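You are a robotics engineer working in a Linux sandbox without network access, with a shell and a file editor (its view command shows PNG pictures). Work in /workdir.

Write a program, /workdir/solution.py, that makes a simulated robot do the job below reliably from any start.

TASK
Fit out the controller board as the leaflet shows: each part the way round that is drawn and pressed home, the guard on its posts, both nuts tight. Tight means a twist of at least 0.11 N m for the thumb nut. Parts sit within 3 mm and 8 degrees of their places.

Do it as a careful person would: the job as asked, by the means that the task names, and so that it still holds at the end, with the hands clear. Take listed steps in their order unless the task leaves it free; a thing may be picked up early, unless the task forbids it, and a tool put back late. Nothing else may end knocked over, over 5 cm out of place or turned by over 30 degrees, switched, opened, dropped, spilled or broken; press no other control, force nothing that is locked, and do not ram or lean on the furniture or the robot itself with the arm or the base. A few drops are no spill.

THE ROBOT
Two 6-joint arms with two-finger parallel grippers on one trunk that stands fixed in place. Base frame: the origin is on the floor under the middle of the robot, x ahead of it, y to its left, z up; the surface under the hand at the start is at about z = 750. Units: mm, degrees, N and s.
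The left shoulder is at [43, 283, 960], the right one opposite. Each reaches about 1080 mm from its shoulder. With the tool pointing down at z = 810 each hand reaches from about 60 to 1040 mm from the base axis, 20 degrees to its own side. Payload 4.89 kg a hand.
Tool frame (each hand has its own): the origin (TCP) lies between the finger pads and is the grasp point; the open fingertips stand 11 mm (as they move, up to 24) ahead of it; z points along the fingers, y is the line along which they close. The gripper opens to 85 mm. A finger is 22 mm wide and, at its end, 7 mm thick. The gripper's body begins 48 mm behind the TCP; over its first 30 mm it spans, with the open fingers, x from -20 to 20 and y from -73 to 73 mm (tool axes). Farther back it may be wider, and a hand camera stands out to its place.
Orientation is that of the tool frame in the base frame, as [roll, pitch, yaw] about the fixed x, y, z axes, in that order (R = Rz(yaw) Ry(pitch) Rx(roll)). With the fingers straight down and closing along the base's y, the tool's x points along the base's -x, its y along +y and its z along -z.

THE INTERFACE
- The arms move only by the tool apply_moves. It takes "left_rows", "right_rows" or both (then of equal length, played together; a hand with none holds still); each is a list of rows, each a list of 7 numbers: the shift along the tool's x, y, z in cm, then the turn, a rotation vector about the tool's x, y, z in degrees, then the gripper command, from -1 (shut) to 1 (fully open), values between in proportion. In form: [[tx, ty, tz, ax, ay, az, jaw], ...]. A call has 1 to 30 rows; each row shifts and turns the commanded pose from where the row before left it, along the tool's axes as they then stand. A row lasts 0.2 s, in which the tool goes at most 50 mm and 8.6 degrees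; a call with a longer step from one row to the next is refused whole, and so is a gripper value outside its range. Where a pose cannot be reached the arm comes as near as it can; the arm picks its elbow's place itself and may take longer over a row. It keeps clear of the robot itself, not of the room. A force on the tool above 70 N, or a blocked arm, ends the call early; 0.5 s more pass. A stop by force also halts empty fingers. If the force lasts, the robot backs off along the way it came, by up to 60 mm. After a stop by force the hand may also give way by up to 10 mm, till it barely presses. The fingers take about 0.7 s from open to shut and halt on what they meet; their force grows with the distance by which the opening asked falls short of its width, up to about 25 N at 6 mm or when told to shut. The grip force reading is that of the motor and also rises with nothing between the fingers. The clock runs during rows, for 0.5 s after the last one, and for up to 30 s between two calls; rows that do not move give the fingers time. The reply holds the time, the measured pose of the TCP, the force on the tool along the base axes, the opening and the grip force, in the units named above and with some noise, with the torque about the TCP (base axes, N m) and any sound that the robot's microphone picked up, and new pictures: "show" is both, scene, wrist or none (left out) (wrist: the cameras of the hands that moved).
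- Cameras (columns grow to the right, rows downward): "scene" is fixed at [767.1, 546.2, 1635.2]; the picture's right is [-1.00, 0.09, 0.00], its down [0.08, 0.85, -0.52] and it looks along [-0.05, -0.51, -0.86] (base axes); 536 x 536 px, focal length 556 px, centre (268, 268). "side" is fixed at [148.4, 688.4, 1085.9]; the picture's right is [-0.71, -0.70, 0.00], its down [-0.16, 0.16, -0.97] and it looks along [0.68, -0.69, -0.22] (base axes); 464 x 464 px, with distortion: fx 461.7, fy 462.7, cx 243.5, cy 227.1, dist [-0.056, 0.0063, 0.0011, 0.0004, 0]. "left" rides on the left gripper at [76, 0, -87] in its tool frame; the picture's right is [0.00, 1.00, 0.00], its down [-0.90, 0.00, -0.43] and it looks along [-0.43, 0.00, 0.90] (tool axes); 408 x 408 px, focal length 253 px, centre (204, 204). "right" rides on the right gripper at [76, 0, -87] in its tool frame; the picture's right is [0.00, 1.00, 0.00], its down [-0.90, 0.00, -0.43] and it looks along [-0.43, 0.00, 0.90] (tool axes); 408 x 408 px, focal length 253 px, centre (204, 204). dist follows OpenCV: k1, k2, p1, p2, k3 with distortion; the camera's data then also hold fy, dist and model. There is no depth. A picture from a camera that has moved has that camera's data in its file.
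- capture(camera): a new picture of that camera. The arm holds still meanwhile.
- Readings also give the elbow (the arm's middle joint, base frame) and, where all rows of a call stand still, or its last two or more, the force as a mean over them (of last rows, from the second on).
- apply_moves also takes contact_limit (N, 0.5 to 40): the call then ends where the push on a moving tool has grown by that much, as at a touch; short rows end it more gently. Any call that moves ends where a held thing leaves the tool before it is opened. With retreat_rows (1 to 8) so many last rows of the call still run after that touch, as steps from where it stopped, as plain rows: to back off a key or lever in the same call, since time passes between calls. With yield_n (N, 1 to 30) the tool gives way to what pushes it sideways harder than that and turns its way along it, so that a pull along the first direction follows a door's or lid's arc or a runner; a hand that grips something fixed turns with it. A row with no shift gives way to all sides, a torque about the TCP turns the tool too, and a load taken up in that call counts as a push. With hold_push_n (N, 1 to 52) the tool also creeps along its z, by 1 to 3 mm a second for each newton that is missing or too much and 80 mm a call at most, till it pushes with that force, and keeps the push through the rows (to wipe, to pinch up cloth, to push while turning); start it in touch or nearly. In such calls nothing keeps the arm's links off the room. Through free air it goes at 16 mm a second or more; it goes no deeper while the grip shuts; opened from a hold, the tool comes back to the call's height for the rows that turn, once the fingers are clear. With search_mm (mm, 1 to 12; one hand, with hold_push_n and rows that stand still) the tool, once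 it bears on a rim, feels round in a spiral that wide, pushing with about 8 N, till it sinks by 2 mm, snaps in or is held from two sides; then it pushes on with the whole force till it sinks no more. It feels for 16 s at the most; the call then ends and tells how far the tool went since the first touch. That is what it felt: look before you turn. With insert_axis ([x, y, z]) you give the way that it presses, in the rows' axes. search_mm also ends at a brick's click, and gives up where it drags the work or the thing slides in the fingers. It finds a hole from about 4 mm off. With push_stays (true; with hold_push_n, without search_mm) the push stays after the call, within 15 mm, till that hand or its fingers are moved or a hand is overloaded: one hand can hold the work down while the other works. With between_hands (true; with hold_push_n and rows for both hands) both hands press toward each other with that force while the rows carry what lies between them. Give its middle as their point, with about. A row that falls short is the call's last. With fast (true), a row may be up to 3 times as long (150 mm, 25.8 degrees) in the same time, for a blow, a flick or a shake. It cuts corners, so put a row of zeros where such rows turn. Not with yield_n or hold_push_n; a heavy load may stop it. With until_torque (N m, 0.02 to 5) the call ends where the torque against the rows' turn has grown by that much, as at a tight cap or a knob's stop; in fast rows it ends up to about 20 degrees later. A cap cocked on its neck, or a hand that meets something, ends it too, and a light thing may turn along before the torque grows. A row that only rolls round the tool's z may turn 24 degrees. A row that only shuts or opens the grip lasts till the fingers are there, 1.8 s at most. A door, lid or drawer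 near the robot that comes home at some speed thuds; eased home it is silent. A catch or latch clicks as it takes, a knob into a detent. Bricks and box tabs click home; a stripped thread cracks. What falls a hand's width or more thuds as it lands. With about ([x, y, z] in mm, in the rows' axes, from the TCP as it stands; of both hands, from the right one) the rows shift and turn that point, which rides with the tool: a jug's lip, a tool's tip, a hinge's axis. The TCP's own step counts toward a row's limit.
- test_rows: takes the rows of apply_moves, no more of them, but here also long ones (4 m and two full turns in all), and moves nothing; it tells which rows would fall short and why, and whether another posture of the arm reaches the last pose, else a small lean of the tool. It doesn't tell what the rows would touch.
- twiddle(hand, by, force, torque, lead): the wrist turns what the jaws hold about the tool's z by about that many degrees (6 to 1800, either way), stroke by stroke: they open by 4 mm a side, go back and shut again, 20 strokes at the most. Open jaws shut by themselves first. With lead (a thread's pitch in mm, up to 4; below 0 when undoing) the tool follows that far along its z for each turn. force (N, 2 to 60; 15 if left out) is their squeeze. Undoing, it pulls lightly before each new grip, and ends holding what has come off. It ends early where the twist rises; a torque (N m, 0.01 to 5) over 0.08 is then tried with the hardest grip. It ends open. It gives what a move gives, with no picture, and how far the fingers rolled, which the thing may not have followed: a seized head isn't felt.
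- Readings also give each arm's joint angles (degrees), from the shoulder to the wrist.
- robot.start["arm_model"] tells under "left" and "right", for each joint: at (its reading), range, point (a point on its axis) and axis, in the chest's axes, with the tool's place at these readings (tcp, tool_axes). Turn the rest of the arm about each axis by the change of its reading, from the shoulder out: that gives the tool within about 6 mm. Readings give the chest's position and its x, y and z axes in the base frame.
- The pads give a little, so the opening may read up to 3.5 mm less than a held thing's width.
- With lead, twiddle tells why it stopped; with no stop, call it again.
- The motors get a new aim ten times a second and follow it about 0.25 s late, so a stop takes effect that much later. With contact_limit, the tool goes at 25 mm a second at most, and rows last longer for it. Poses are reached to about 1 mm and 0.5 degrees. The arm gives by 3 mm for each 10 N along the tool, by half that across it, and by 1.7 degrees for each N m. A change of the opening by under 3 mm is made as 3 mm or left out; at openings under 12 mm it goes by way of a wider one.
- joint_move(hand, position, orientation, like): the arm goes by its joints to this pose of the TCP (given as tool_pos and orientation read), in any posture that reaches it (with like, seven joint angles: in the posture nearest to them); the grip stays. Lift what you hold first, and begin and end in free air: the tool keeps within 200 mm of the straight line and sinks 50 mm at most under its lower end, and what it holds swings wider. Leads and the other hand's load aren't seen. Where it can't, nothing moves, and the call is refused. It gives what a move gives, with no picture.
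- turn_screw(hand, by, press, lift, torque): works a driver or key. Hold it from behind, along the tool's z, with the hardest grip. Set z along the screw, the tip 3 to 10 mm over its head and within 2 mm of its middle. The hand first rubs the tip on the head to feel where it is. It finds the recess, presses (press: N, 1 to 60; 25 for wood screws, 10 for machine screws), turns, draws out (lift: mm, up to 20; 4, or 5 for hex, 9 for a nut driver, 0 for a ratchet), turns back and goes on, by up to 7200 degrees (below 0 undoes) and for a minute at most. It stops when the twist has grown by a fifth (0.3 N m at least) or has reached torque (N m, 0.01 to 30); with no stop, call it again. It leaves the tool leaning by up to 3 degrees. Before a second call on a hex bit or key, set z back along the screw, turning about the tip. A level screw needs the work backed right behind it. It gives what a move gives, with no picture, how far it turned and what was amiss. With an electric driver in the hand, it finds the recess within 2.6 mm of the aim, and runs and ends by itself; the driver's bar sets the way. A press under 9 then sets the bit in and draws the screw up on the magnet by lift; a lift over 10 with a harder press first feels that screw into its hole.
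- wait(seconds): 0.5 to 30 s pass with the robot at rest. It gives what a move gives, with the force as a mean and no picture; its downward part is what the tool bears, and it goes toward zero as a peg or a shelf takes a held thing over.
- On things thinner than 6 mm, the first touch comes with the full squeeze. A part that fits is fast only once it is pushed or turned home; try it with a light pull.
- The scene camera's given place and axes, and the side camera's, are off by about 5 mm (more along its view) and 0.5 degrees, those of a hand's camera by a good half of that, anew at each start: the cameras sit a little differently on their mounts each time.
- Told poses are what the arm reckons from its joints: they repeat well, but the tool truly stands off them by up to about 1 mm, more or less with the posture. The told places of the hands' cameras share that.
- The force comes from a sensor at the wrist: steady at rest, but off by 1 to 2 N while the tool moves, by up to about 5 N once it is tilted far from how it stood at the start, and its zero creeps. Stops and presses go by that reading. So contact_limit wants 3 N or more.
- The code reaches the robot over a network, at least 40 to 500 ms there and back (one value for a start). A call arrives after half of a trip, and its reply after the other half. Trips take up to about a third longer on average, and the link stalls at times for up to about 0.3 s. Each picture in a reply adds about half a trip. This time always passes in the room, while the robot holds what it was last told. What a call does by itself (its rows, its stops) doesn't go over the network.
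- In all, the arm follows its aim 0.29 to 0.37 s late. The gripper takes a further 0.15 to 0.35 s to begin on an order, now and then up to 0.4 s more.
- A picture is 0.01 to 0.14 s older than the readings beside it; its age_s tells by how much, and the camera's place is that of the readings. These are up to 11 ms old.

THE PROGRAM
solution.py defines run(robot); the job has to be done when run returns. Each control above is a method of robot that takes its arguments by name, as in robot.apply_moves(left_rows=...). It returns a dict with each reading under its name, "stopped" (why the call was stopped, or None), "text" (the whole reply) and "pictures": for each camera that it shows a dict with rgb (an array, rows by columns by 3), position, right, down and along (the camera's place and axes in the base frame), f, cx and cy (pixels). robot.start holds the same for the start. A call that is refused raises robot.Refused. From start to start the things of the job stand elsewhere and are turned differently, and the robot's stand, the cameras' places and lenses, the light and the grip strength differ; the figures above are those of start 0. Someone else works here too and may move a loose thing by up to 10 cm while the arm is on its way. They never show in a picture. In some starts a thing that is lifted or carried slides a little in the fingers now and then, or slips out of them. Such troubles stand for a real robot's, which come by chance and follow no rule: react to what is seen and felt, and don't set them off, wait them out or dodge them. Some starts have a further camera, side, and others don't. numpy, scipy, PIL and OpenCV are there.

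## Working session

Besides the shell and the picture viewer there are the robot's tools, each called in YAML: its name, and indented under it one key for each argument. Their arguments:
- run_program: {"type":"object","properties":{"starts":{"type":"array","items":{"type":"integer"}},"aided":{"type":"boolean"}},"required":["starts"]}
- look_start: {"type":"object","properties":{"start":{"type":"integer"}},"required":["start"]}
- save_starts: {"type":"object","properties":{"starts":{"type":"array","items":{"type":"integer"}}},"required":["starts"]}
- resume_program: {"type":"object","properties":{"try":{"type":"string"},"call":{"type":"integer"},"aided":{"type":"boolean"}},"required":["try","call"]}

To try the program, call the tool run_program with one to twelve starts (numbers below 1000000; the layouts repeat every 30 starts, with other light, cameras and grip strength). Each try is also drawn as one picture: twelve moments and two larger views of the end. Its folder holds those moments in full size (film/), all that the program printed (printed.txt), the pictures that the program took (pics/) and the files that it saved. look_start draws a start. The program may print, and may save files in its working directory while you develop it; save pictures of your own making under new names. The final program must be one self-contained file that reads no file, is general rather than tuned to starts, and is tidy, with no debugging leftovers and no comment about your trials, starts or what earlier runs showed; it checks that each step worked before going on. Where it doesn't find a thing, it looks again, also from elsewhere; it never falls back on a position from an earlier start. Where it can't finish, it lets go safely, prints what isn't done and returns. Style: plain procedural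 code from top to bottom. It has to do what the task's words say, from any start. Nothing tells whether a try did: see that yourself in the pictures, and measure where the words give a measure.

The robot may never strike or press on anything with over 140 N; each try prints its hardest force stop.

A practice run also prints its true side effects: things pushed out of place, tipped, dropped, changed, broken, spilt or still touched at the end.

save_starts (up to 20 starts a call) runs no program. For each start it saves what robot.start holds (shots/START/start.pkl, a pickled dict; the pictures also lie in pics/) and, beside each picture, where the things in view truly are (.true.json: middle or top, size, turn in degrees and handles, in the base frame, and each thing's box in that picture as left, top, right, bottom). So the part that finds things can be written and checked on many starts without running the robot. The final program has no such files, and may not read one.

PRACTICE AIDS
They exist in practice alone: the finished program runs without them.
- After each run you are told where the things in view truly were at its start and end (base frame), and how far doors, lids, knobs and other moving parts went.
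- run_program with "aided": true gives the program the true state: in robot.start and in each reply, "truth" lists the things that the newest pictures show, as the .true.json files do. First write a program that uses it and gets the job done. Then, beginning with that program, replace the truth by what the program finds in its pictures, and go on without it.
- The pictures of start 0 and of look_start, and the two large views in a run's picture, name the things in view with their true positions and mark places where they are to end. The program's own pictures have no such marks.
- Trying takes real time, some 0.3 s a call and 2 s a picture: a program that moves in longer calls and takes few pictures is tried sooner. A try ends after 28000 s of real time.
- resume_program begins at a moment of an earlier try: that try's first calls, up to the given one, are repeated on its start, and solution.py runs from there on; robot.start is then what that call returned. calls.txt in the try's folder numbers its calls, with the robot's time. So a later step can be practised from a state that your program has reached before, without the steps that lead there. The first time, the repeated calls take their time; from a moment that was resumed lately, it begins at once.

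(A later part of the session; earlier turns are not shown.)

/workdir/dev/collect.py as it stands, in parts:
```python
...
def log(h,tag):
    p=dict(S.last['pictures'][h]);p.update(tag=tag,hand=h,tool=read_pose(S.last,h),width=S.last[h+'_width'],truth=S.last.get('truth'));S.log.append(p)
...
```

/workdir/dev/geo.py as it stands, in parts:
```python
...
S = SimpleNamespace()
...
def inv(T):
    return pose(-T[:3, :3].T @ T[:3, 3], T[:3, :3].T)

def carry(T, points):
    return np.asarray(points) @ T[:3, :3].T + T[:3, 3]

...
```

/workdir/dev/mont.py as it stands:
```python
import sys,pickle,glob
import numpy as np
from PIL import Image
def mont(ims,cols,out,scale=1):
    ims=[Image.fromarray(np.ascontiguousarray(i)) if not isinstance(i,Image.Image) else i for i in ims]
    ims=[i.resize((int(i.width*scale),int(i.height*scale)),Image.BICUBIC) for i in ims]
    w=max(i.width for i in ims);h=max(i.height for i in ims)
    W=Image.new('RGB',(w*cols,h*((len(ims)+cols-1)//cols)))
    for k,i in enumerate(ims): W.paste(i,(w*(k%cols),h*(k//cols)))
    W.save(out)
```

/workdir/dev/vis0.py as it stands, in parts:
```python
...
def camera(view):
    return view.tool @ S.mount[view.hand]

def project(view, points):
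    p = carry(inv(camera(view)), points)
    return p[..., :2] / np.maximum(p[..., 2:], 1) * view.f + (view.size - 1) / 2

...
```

View /workdir/start0/pics/000_scene.png

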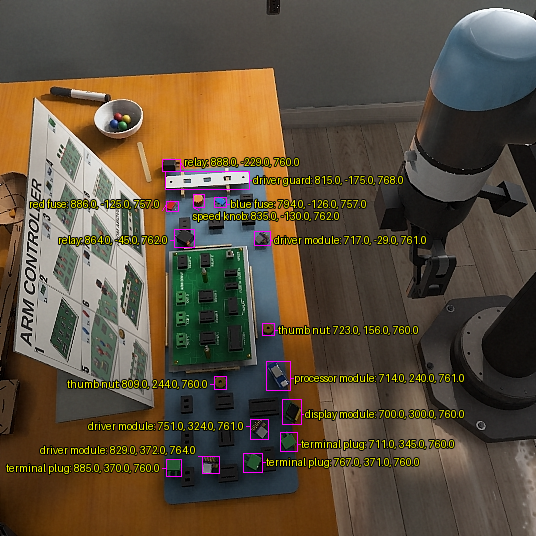

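```bash
cd /workdir; export OMP_NUM_THREADS=1; cat > dev/lib.py <<'E'
exec(open('dev/geo.py').read());exec(open('dev/vis0.py').read());exec(open('dev/kit0.py').read())
import sys;sys.path.insert(0,'dev')
from mont import *
np.set_printoptions(precision=2,suppress=True,linewidth=200)
S.mount,KK,KITF=pickle.load(open('dev/mounts007.pkl','rb'))
LOG={s:pickle.load(open(f'runs/007_start{s}/log.pkl','rb')) for s in (3,5,11,19,24,28)}
def lite(s,p): return SimpleNamespace(rgb=p['rgb'],f=p['f'],hand=(s,p['hand']),tool=p['tool'],size=408,width=p['width'])
def crop(v,c,half=24,out=240,gam=.75):
    C=camera(v);d=carry(inv(C),c)[2];uv=project(v,np.array(c,float));r=half*v.f/d
    A=np.array([[2*r/out,0,uv[0]-r],[0,2*r/out,uv[1]-r]])
    im=cv2.warpAffine(v.rgb,A,(out,out),flags=cv2.INTER_CUBIC|cv2.WARP_INVERSE_MAP)
    return (255*(im/255.)**gam).astype('u1'),A
def inst(name):
    for s,L in LOG.items():
        for k,t in enumerate(L[0]['truth']):
            if name in t['name']:
                ps=[p for p in L[1:] if p['tag']==k]
                yield s,k,t,ps
E
cat > dev/t1.py <<'E'
exec(open('dev/lib.py').read())
name=sys.argv[1];ims=[]
for s,k,t,ps in list(inst(name))[int(sys.argv[2]):int(sys.argv[3])]:
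    print(s,k,t['centre'],t['yaw'],t['tilt'],len(ps))
    row=[crop(lite(s,p),t['centre'],out=300)[0] for p in ps][:5]
    ims+=row+[np.zeros((300,300,3),'u1')]*(5-len(row))
mont(ims,5,'pics/a.png')
E
python dev/t1.py driver 1 6
```

```text
3 3 [588.0, 99.0, 761.0] 122.0 103 5
3 4 [605.0, 177.0, 761.0] 157.0 103 5
3 5 [580.0, 261.0, 761.0] -44.0 103 5
5 0 [665.0, -225.0, 768.0] 0.0 0 5
5 3 [680.0, 307.0, 761.0] -179.0 103 5
```

View /workdir/pics/a.png

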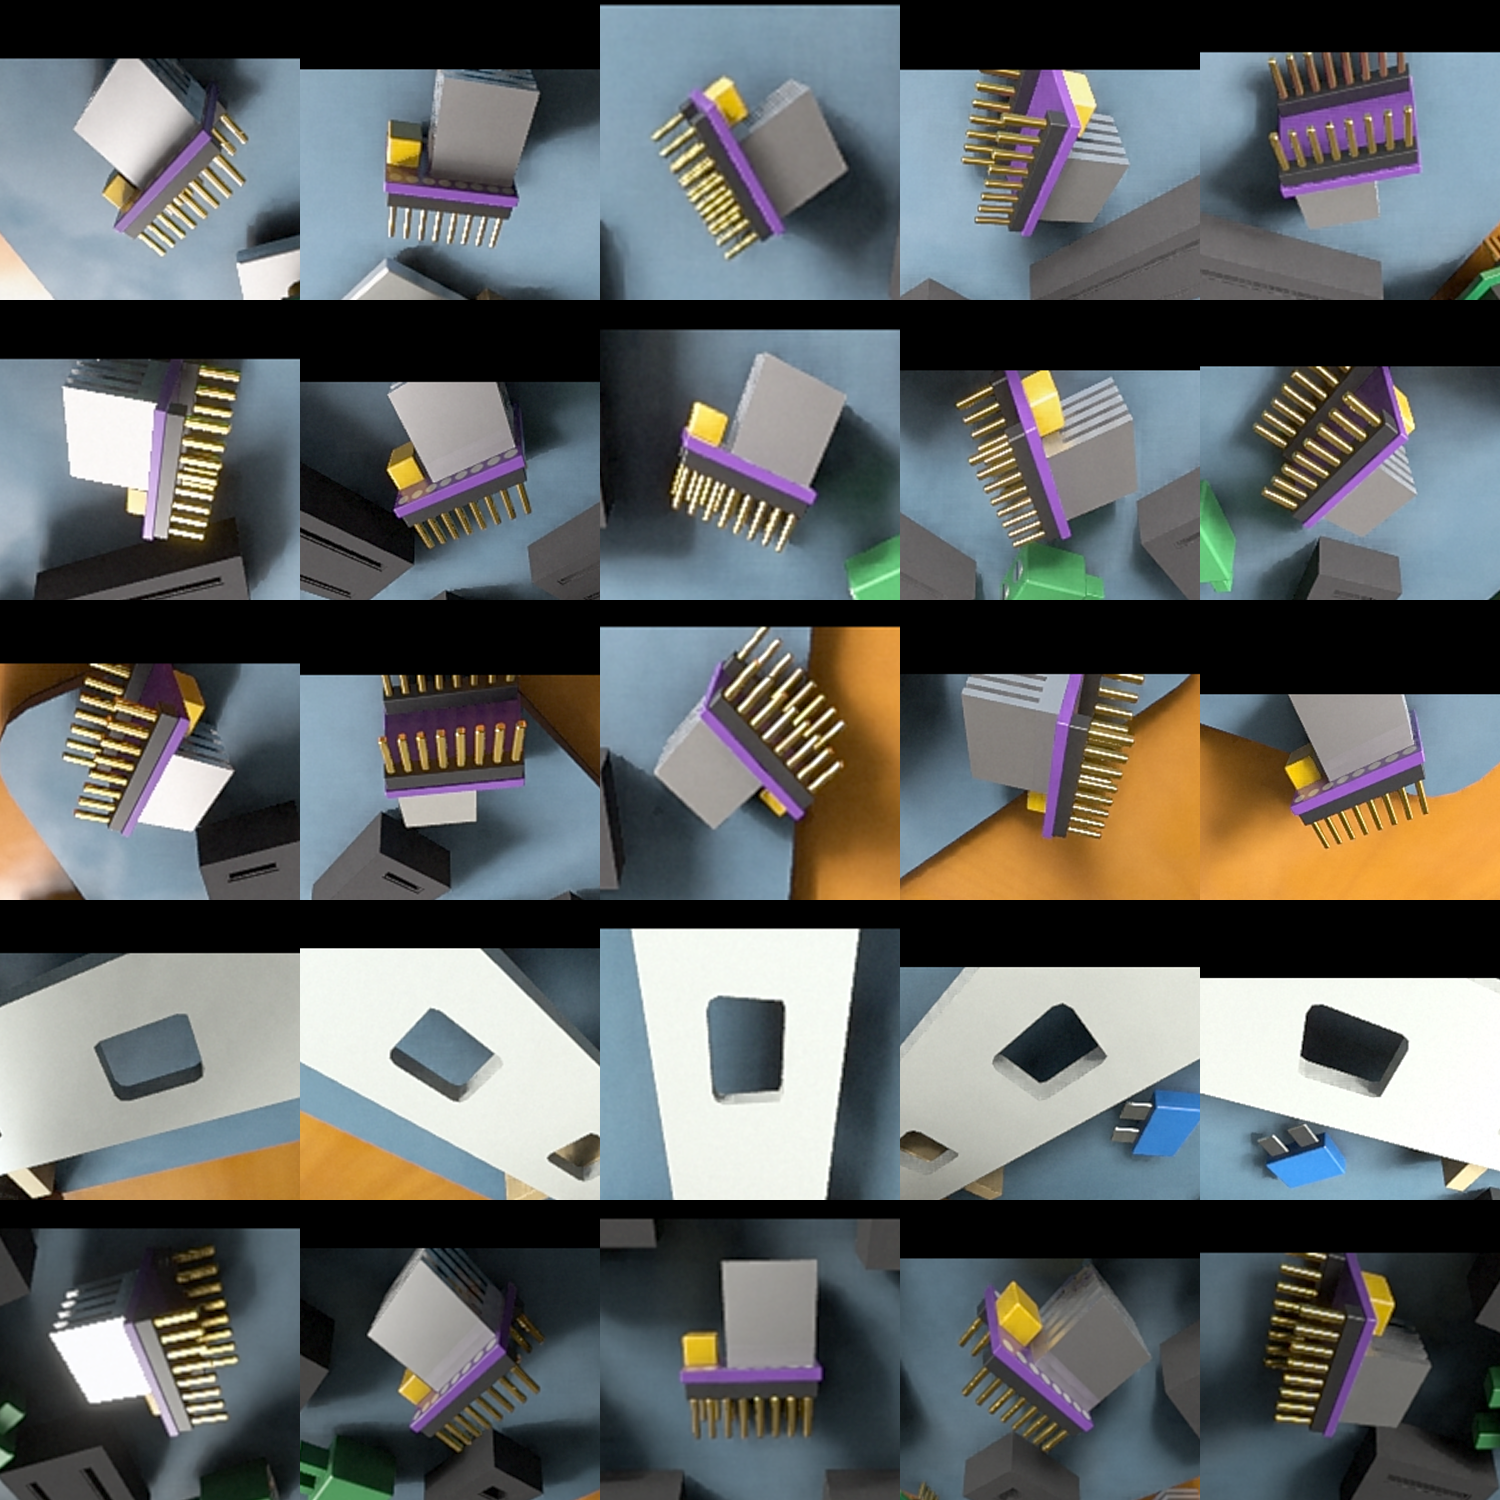

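```bash
cd /workdir; export OMP_NUM_THREADS=1; cat > dev/t1.py <<'E'
exec(open('dev/lib.py').read())
ims=[]
for a in sys.argv[1:]:
    name,i=a.split(':')
    s,k,t,ps=list(inst(name))[int(i)]
    print(name,s,k,t['centre'],t['yaw'],t['tilt'],len(ps))
    row=[crop(lite(s,p),t['centre'],out=280,half=28 if name in('processor','relay','display') else 20)[0] for p in ps][:5]
    ims+=row+[np.zeros((280,280,3),'u1')]*(5-len(row))
mont(ims,5,'pics/a.png')
E
python dev/t1.py plug:0 plug:4 relay:0 relay:3 fuse:1 ; cp pics/a.png pics/b.png; python dev/t1.py processor:0 processor:1 display:0 knob:1 nut:2
```

```text
plug 3 6 [672.0, 214.0, 760.0] 37.0 90 5
plug 5 7 [709.0, 194.0, 760.0] -124.0 90 2
relay 3 11 [563.0, -125.0, 762.0] 111.0 90 5
relay 5 12 [602.0, -270.0, 762.0] 127.0 90 5
fuse 3 10 [671.0, -283.0, 757.0] 1.0 90 5
processor 3 1 [682.0, 307.0, 757.0] 5.0 180 5
processor 5 1 [592.0, 240.0, 766.0] 0.0 0 5
display 3 2 [542.0, 125.0, 758.0] 93.0 30 5
knob 5 13 [552.0, 165.0, 762.0] -176.0 0 5
nut 5 14 [546.0, 329.0, 759.0] 23.0 39 5
```

View /workdir/pics/b.png

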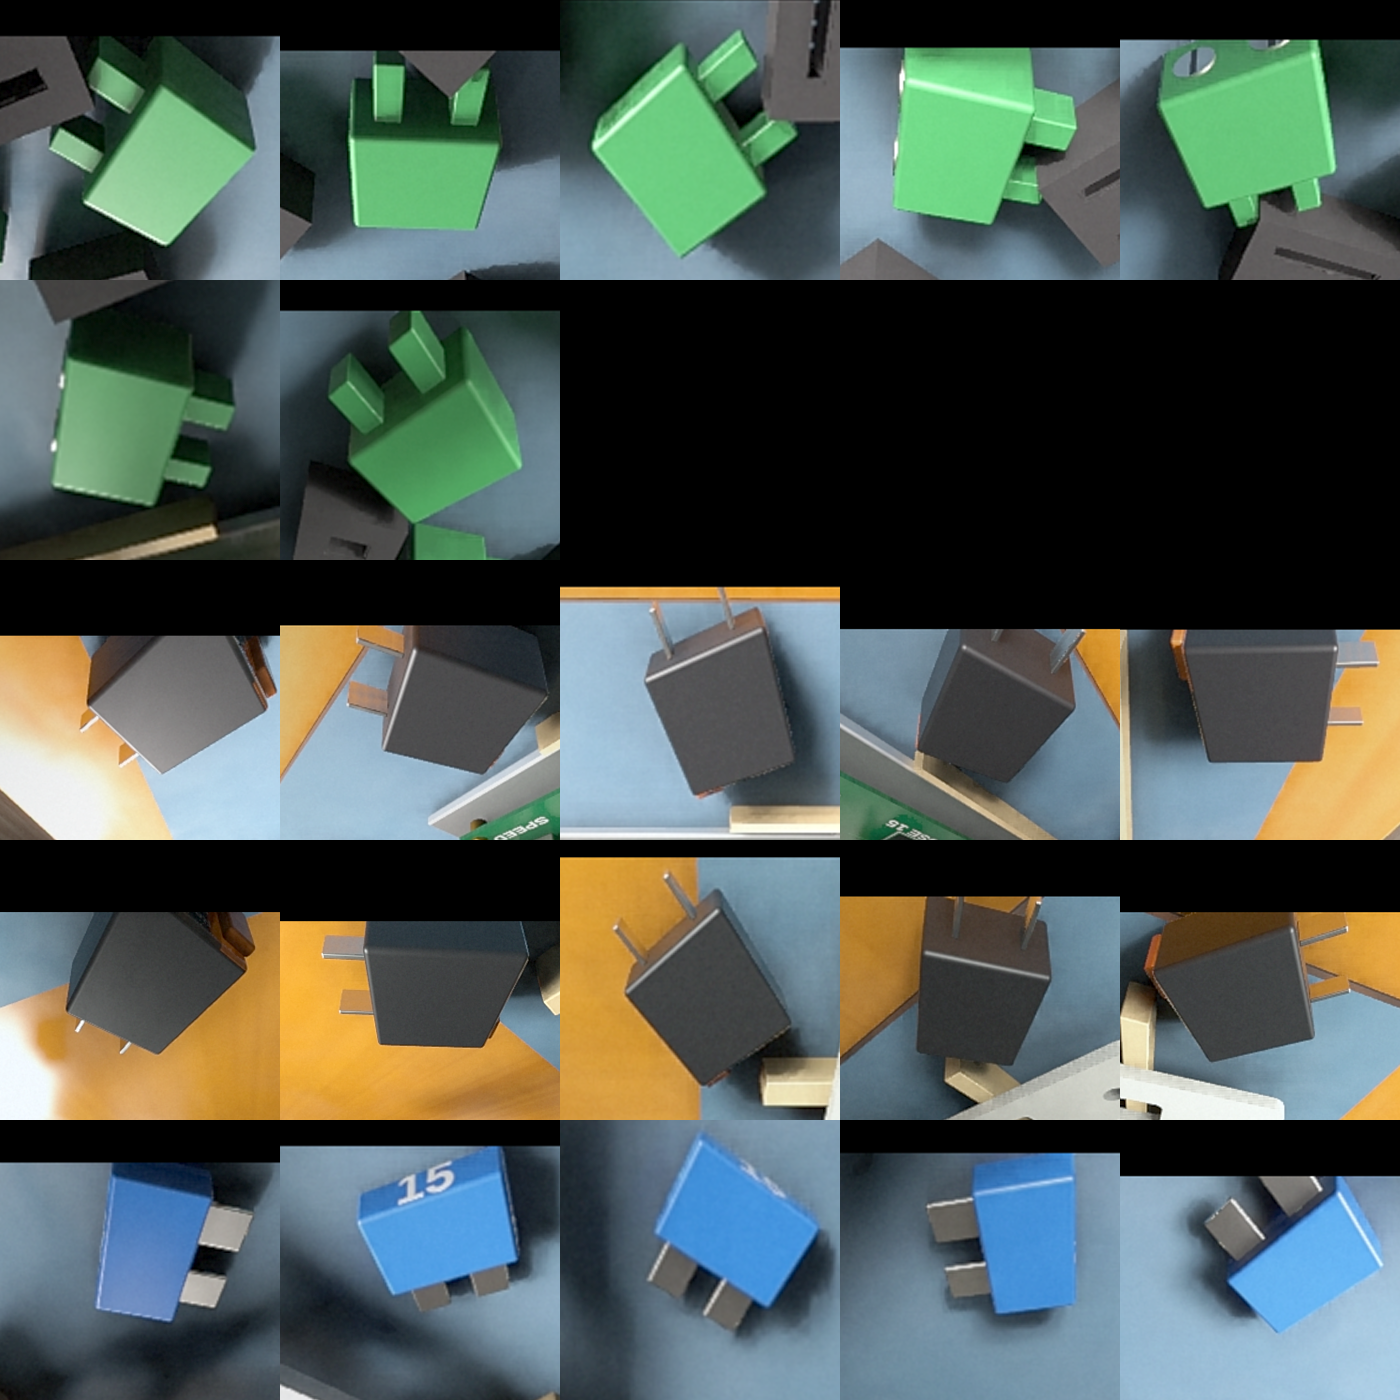

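View /workdir/pics/a.png

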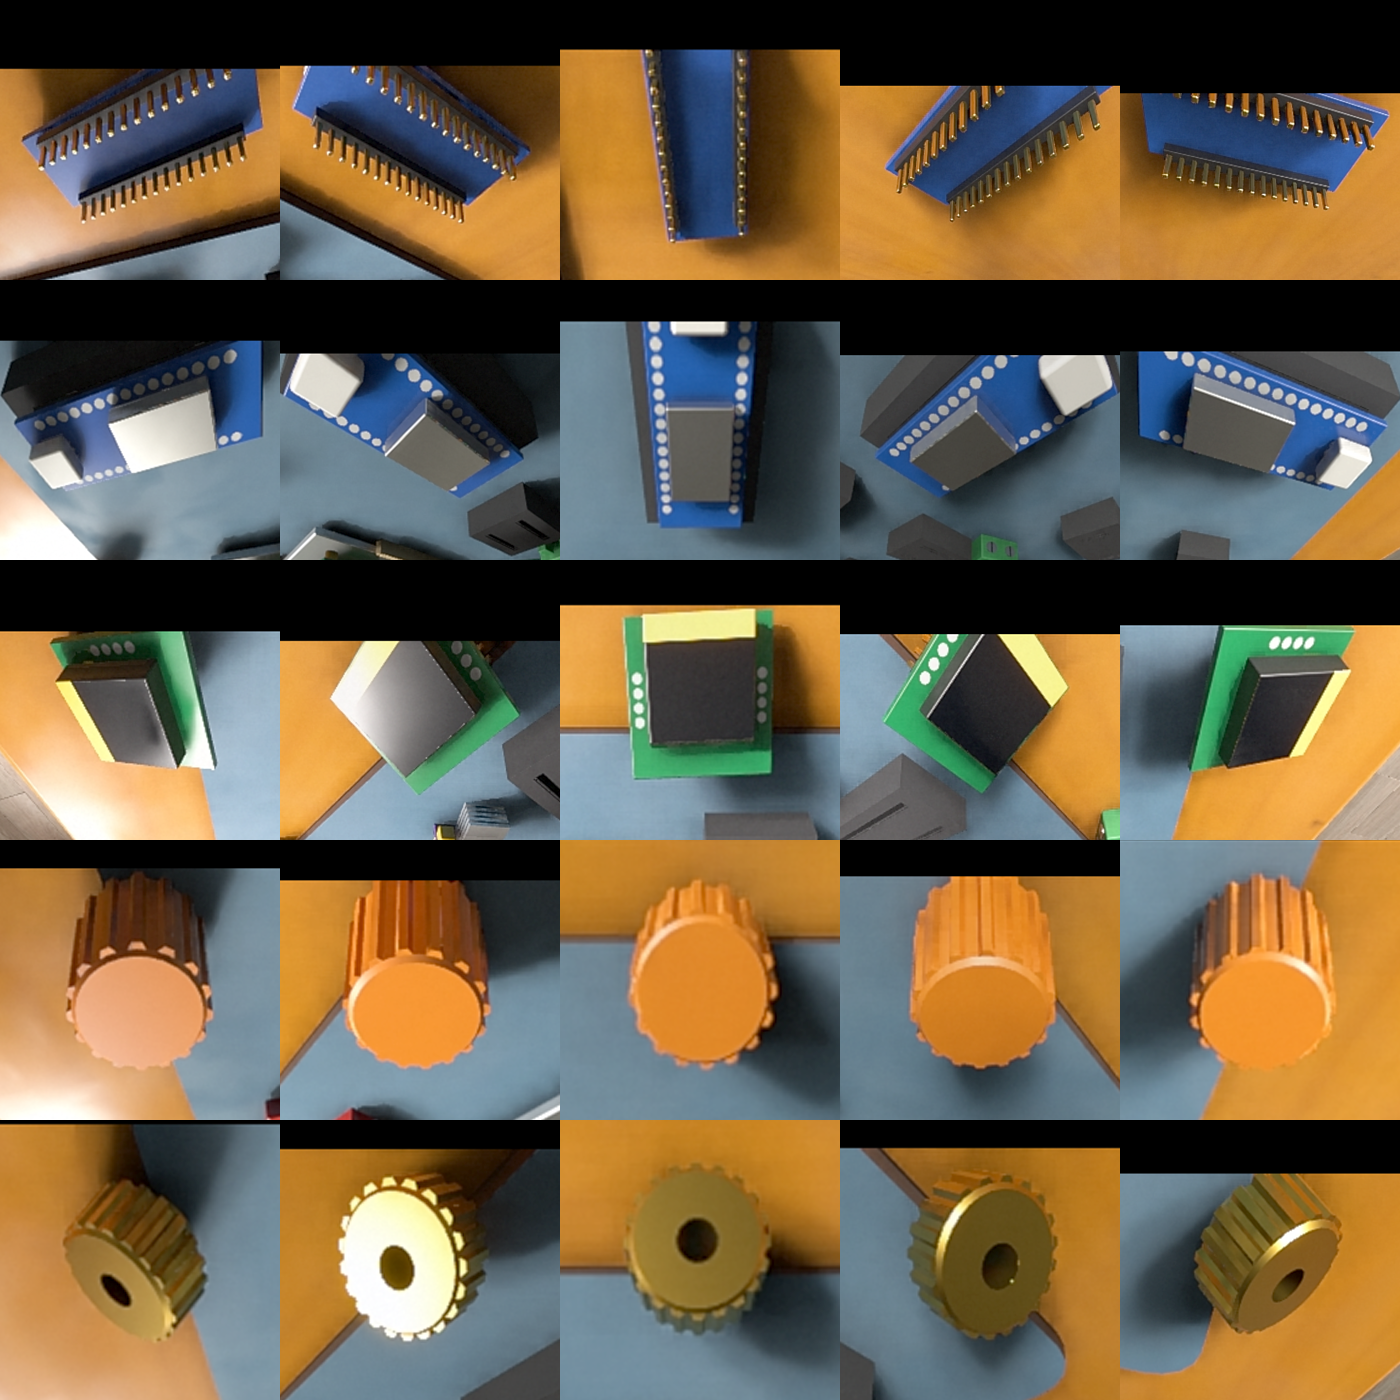

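```bash
cd /workdir; export OMP_NUM_THREADS=1; python - <<'E'
exec(open('dev/lib.py').read())
for n,a in KITF.items():
    a=np.array(a[:6]);print(n,np.array([(a[0]+a[1])/2,(a[2]+a[3])/2,a[1]-a[0],a[3]-a[2],a[4],a[5]]).round(1),end='; ')
print()
import json,collections
D=collections.defaultdict(list)
for s in range(30):
    T=json.load(open(f'shots/{s}/pics/000_scene.true.json'))['things']
    g=[t for t in T if 'guard' in t['name']][0]['centre']
    for t in T:
        D[t['name']].append((s,int(t['centre'][0]-g[0]-5),int(t['centre'][1]-g[1]-275),int(t['centre'][2]-754),t['tilt']))
for n in ('speed knob','thumb nut'): print(n,D[n])
for n in D: print(n,len(D[n]),sorted(collections.Counter(t[4] for t in D[n]).items()))
E
```

```text
mat [-20.1  -0.  200.3 645.5  -3.5  -0.3]; plate [ -0.2  -0.2 146.  236.    2.1   5.4]; pcb [ -0.1   0.  130.  220.1  11.5  12.5]; out0 [49.8 67.9 14.4 22.5 12.7 21.8]; drv0 [ 5.9 67.9 25.2 19.9 12.7 21.5]; out1 [49.9 27.9 14.4 22.4 12.6 21.7]; drv1 [ 6.  27.9 25.1 19.8 12.5 21.5]; out2 [ 49.9 -12.1  14.3  22.3  12.5  21.6]; drv2 [  5.9 -12.   25.3  19.7  12.7  21.6]; rel1 [ 45.8 -86.   17.3  25.1  12.9  21.6]; rel2 [  4.9 -85.9  17.3  25.1  12.7  21.6]; proc [-40.1  72.   22.1  43.2  12.7  21.6]; disp [-40.   11.9  16.1  30.7  12.9  21.6]; f1 [-40.1 -28.1  22.1   9.3  12.7  21.7]; f2 [-40.1 -55.   22.    9.3  12.7  21.6]; pot [-40.2 -92.3  12.9  13.2  13.2  21.3]; shaft [-40.  -91.9   5.2   7.3  20.   30.6]; post0 [ 5.8 99.8  8.6  8.7 13.3 43.9]; stud0 [ 6.  99.8  4.3  5.2 44.1 54.9]; post1 [  5.6 -44.2   8.2  11.1  13.4  43.7]; stud1 [  5.9 -44.1   5.5   3.2  44.1  54.9]; scr0 [ -60.3 -105.2    5.5    5.2   12.7   14.1]; scr1 [-60.3 104.7   5.9   6.4  13.4  13.6]; scr2 [  59.8 -105.5    6.1    4.6   13.5   13.9]; scr3 [ 60.  104.8   5.8   5.1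  13.   13.4]; h0 [ 44.  284.8  18.   25.8  -0.2  10.7]; h1 [ 44.  229.9  18.   26.   -0.1  10.7]; h2 [ 43.9 174.9  18.1  26.   -0.   10.7]; h3 [-16.  284.7  29.   23.8   0.   10.8]; h4 [-16.  229.8  23.5  29.   -0.1  10.8]; h5 [-16.  174.9  29.   23.7  -0.1  10.8]; h6 [-78.  269.8  20.1  34.5  -0.   10.8]; h7 [-78.  189.9  46.9  26.   -0.1  10.8]; h8 [  41.9 -175.    20.9   29.1   -0.1   10.7]; h9 [ -18.1 -174.9   28.9   21.1   -0.    10.6]; h10 [ -80.1 -175.    25.8   13.1   -0.    10.5]; h11 [ -80.1 -229.9   25.9   12.7   -0.2   10.5]; rest0 [  39.8 -274.9    4.8   59.6    0.9   12.3]; rest1 [ -50.5 -275.     4.8   59.9   -0.1   12.4]; rail0 [-76.   -0.1   3.5 142.4  -0.5   8.4]; rail1 [ 76.4  -0.    2.9 143.1  -1.1   7.6]; rail2 [ -0.1 121.3  88.9   3.1   0.1   7.8]; rail3 [  -0.1 -121.3   88.7    3.1   -0.4    7.9]; 
speed knob [(0, 15, -230, 8, 0), (1, -123, -247, 7, 24), (2, -98, -85, 8, 0), (3, 9, 169, 8, 0), (4, 76, -328, 6, 13), (5, -118, 115, 8, 0), (6, -98, -85, 8, 0), (7, -89, -151, 8, 0), (8, -125, -88, 7, 20), (9, -102, 16, 8, 0), (10, 28, -232, 8, 0), (11, -79, 161, 8, 0), (12, -101, 8, 8, 0), (13, -108, 151, 8, 0), (14, 17, -220, 8, 0), (15, -116, -210, 8, 0), (16, -111, -185, 8, 0), (17, -103, 150, 8, 0), (18, -74, -198, 8, 0), (19, -125, 208, 7, 20), (20, -62, -152, 8, 0), (21, -55, 241, 8, 0), (22, -125, -59, 7, 20), (23, -105, -135, 8, 0), (24, 20, -211, 8, 0), (25, 7, -211, 8, 0), (26, 53, -217, 8, 0), (27, -126, -274, 7, 17), (28, -49, -152, 8, 0), (29, -28, 142, 8, 0)]
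thumb nut [(0, -11, 144, 6, 0), (0, -97, 56, 6, 0), (1, -119, 19, 6, 0), (1, -112, -40, 6, 0), (2, -65, 153, 6, 0), (2, -128, 68, 2, 4), (3, 75, 235, 6, 0), (3, -126, 73, 4, 24), (4, -67, 310, 6, 0), (4, -32, -216, 6, 0), (5, -124, 279, 5, 39), (5, -115, -71, 6, 0), (6, -127, 328, 2, 0), (6, -104, -142, 6, 0), (7, 67, 306, 6, 0), (7, -129, -108, 2, 4), (8, -130, 8, 2, 0), (8, -110, -168, 6, 0), (9, -110, 237, 6, 0), (9, -114, 128, 6, 0), (10, -129, 138, 2, 4), (10, -92, -141, 6, 0), (11, 87, 231, 2, 4), (11, -102, 87, 6, 0), (12, -125, 187, 4, 27), (12, -79, 158, 6, 0), (13, -125, 19, 4, 27), (13, -74, -143, 6, 0), (14, -124, 80, 4, 37), (14, -98, 0, 6, 0), (15, -124, 48, 4, 37), (15, -98, -34, 6, 0), (16, -40, 309, 6, 0), (16, -118, 34, 6, 0), (17, -111, 242, 6, 0), (17, -98, 0, 6, 0), (18, -75, -147, 6, 0), (18, -130, 4, 2, 0), (19, -106, 83, 6, 0), (19, -58, -150, 6, 0), (20, 63, -168, 6, 0), (20, -98, -50, 6, 0), (21, 88, 201, 2, 4), (21, -125, -236, 4, 31), (22, -102, 87, 6, 0), (22, -127, -197, 2, 5), (23, -101, 293, 6, 0), (23, -59, 160, 6, 0), (24, 51, 260, 6, 0), (24, 34, -148, 6, 0), (25, -16, 149, 6, 0), (25, -125, -31, 4, 31), (26, -107, -60, 6, 0), (26, -56, 254, 6, 0), (27, -111, 39, 6, 0), (27, -99, -114, 6, 0), (28, -112, 42, 6, 0), (28, -38, 217, 6, 0), (29, -112, 207, 6, 0), (29, -100, 17, 6, 0)]
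driver guard 30 [(0, 30)]
processor module 30 [(0, 13), (7, 2), (8, 3), (9, 1), (11, 3), (13, 1), (15, 2), (17, 1), (180, 4)]
display module 30 [(0, 11), (10, 10), (21, 1), (22, 1), (30, 4), (31, 2), (33, 1)]
driver module 90 [(0, 2), (81, 1), (85, 4), (88, 1), (91, 1), (96, 1), (100, 1), (101, 2), (102, 1), (103, 70), (108, 1), (120, 4), (180, 1)]
terminal plug 90 [(0, 2), (73, 2), (77, 1), (80, 1), (84, 1), (85, 2), (90, 72), (93, 1), (97, 2), (99, 1), (100, 3), (102, 1), (104, 1)]
red fuse 30 [(80, 1), (88, 1), (90, 27), (97, 1)]
blue fuse 30 [(88, 1), (90, 28), (99, 1)]
relay 60 [(0, 1), (83, 1), (85, 1), (87, 1), (90, 45), (91, 1), (94, 1), (95, 2), (96, 3), (99, 1), (100, 3)]
speed knob 30 [(0, 24), (13, 1), (17, 1), (20, 3), (24, 1)]
thumb nut 60 [(0, 46), (4, 5), (5, 1), (24, 1), (27, 2), (31, 2), (37, 2), (39, 1)]
```

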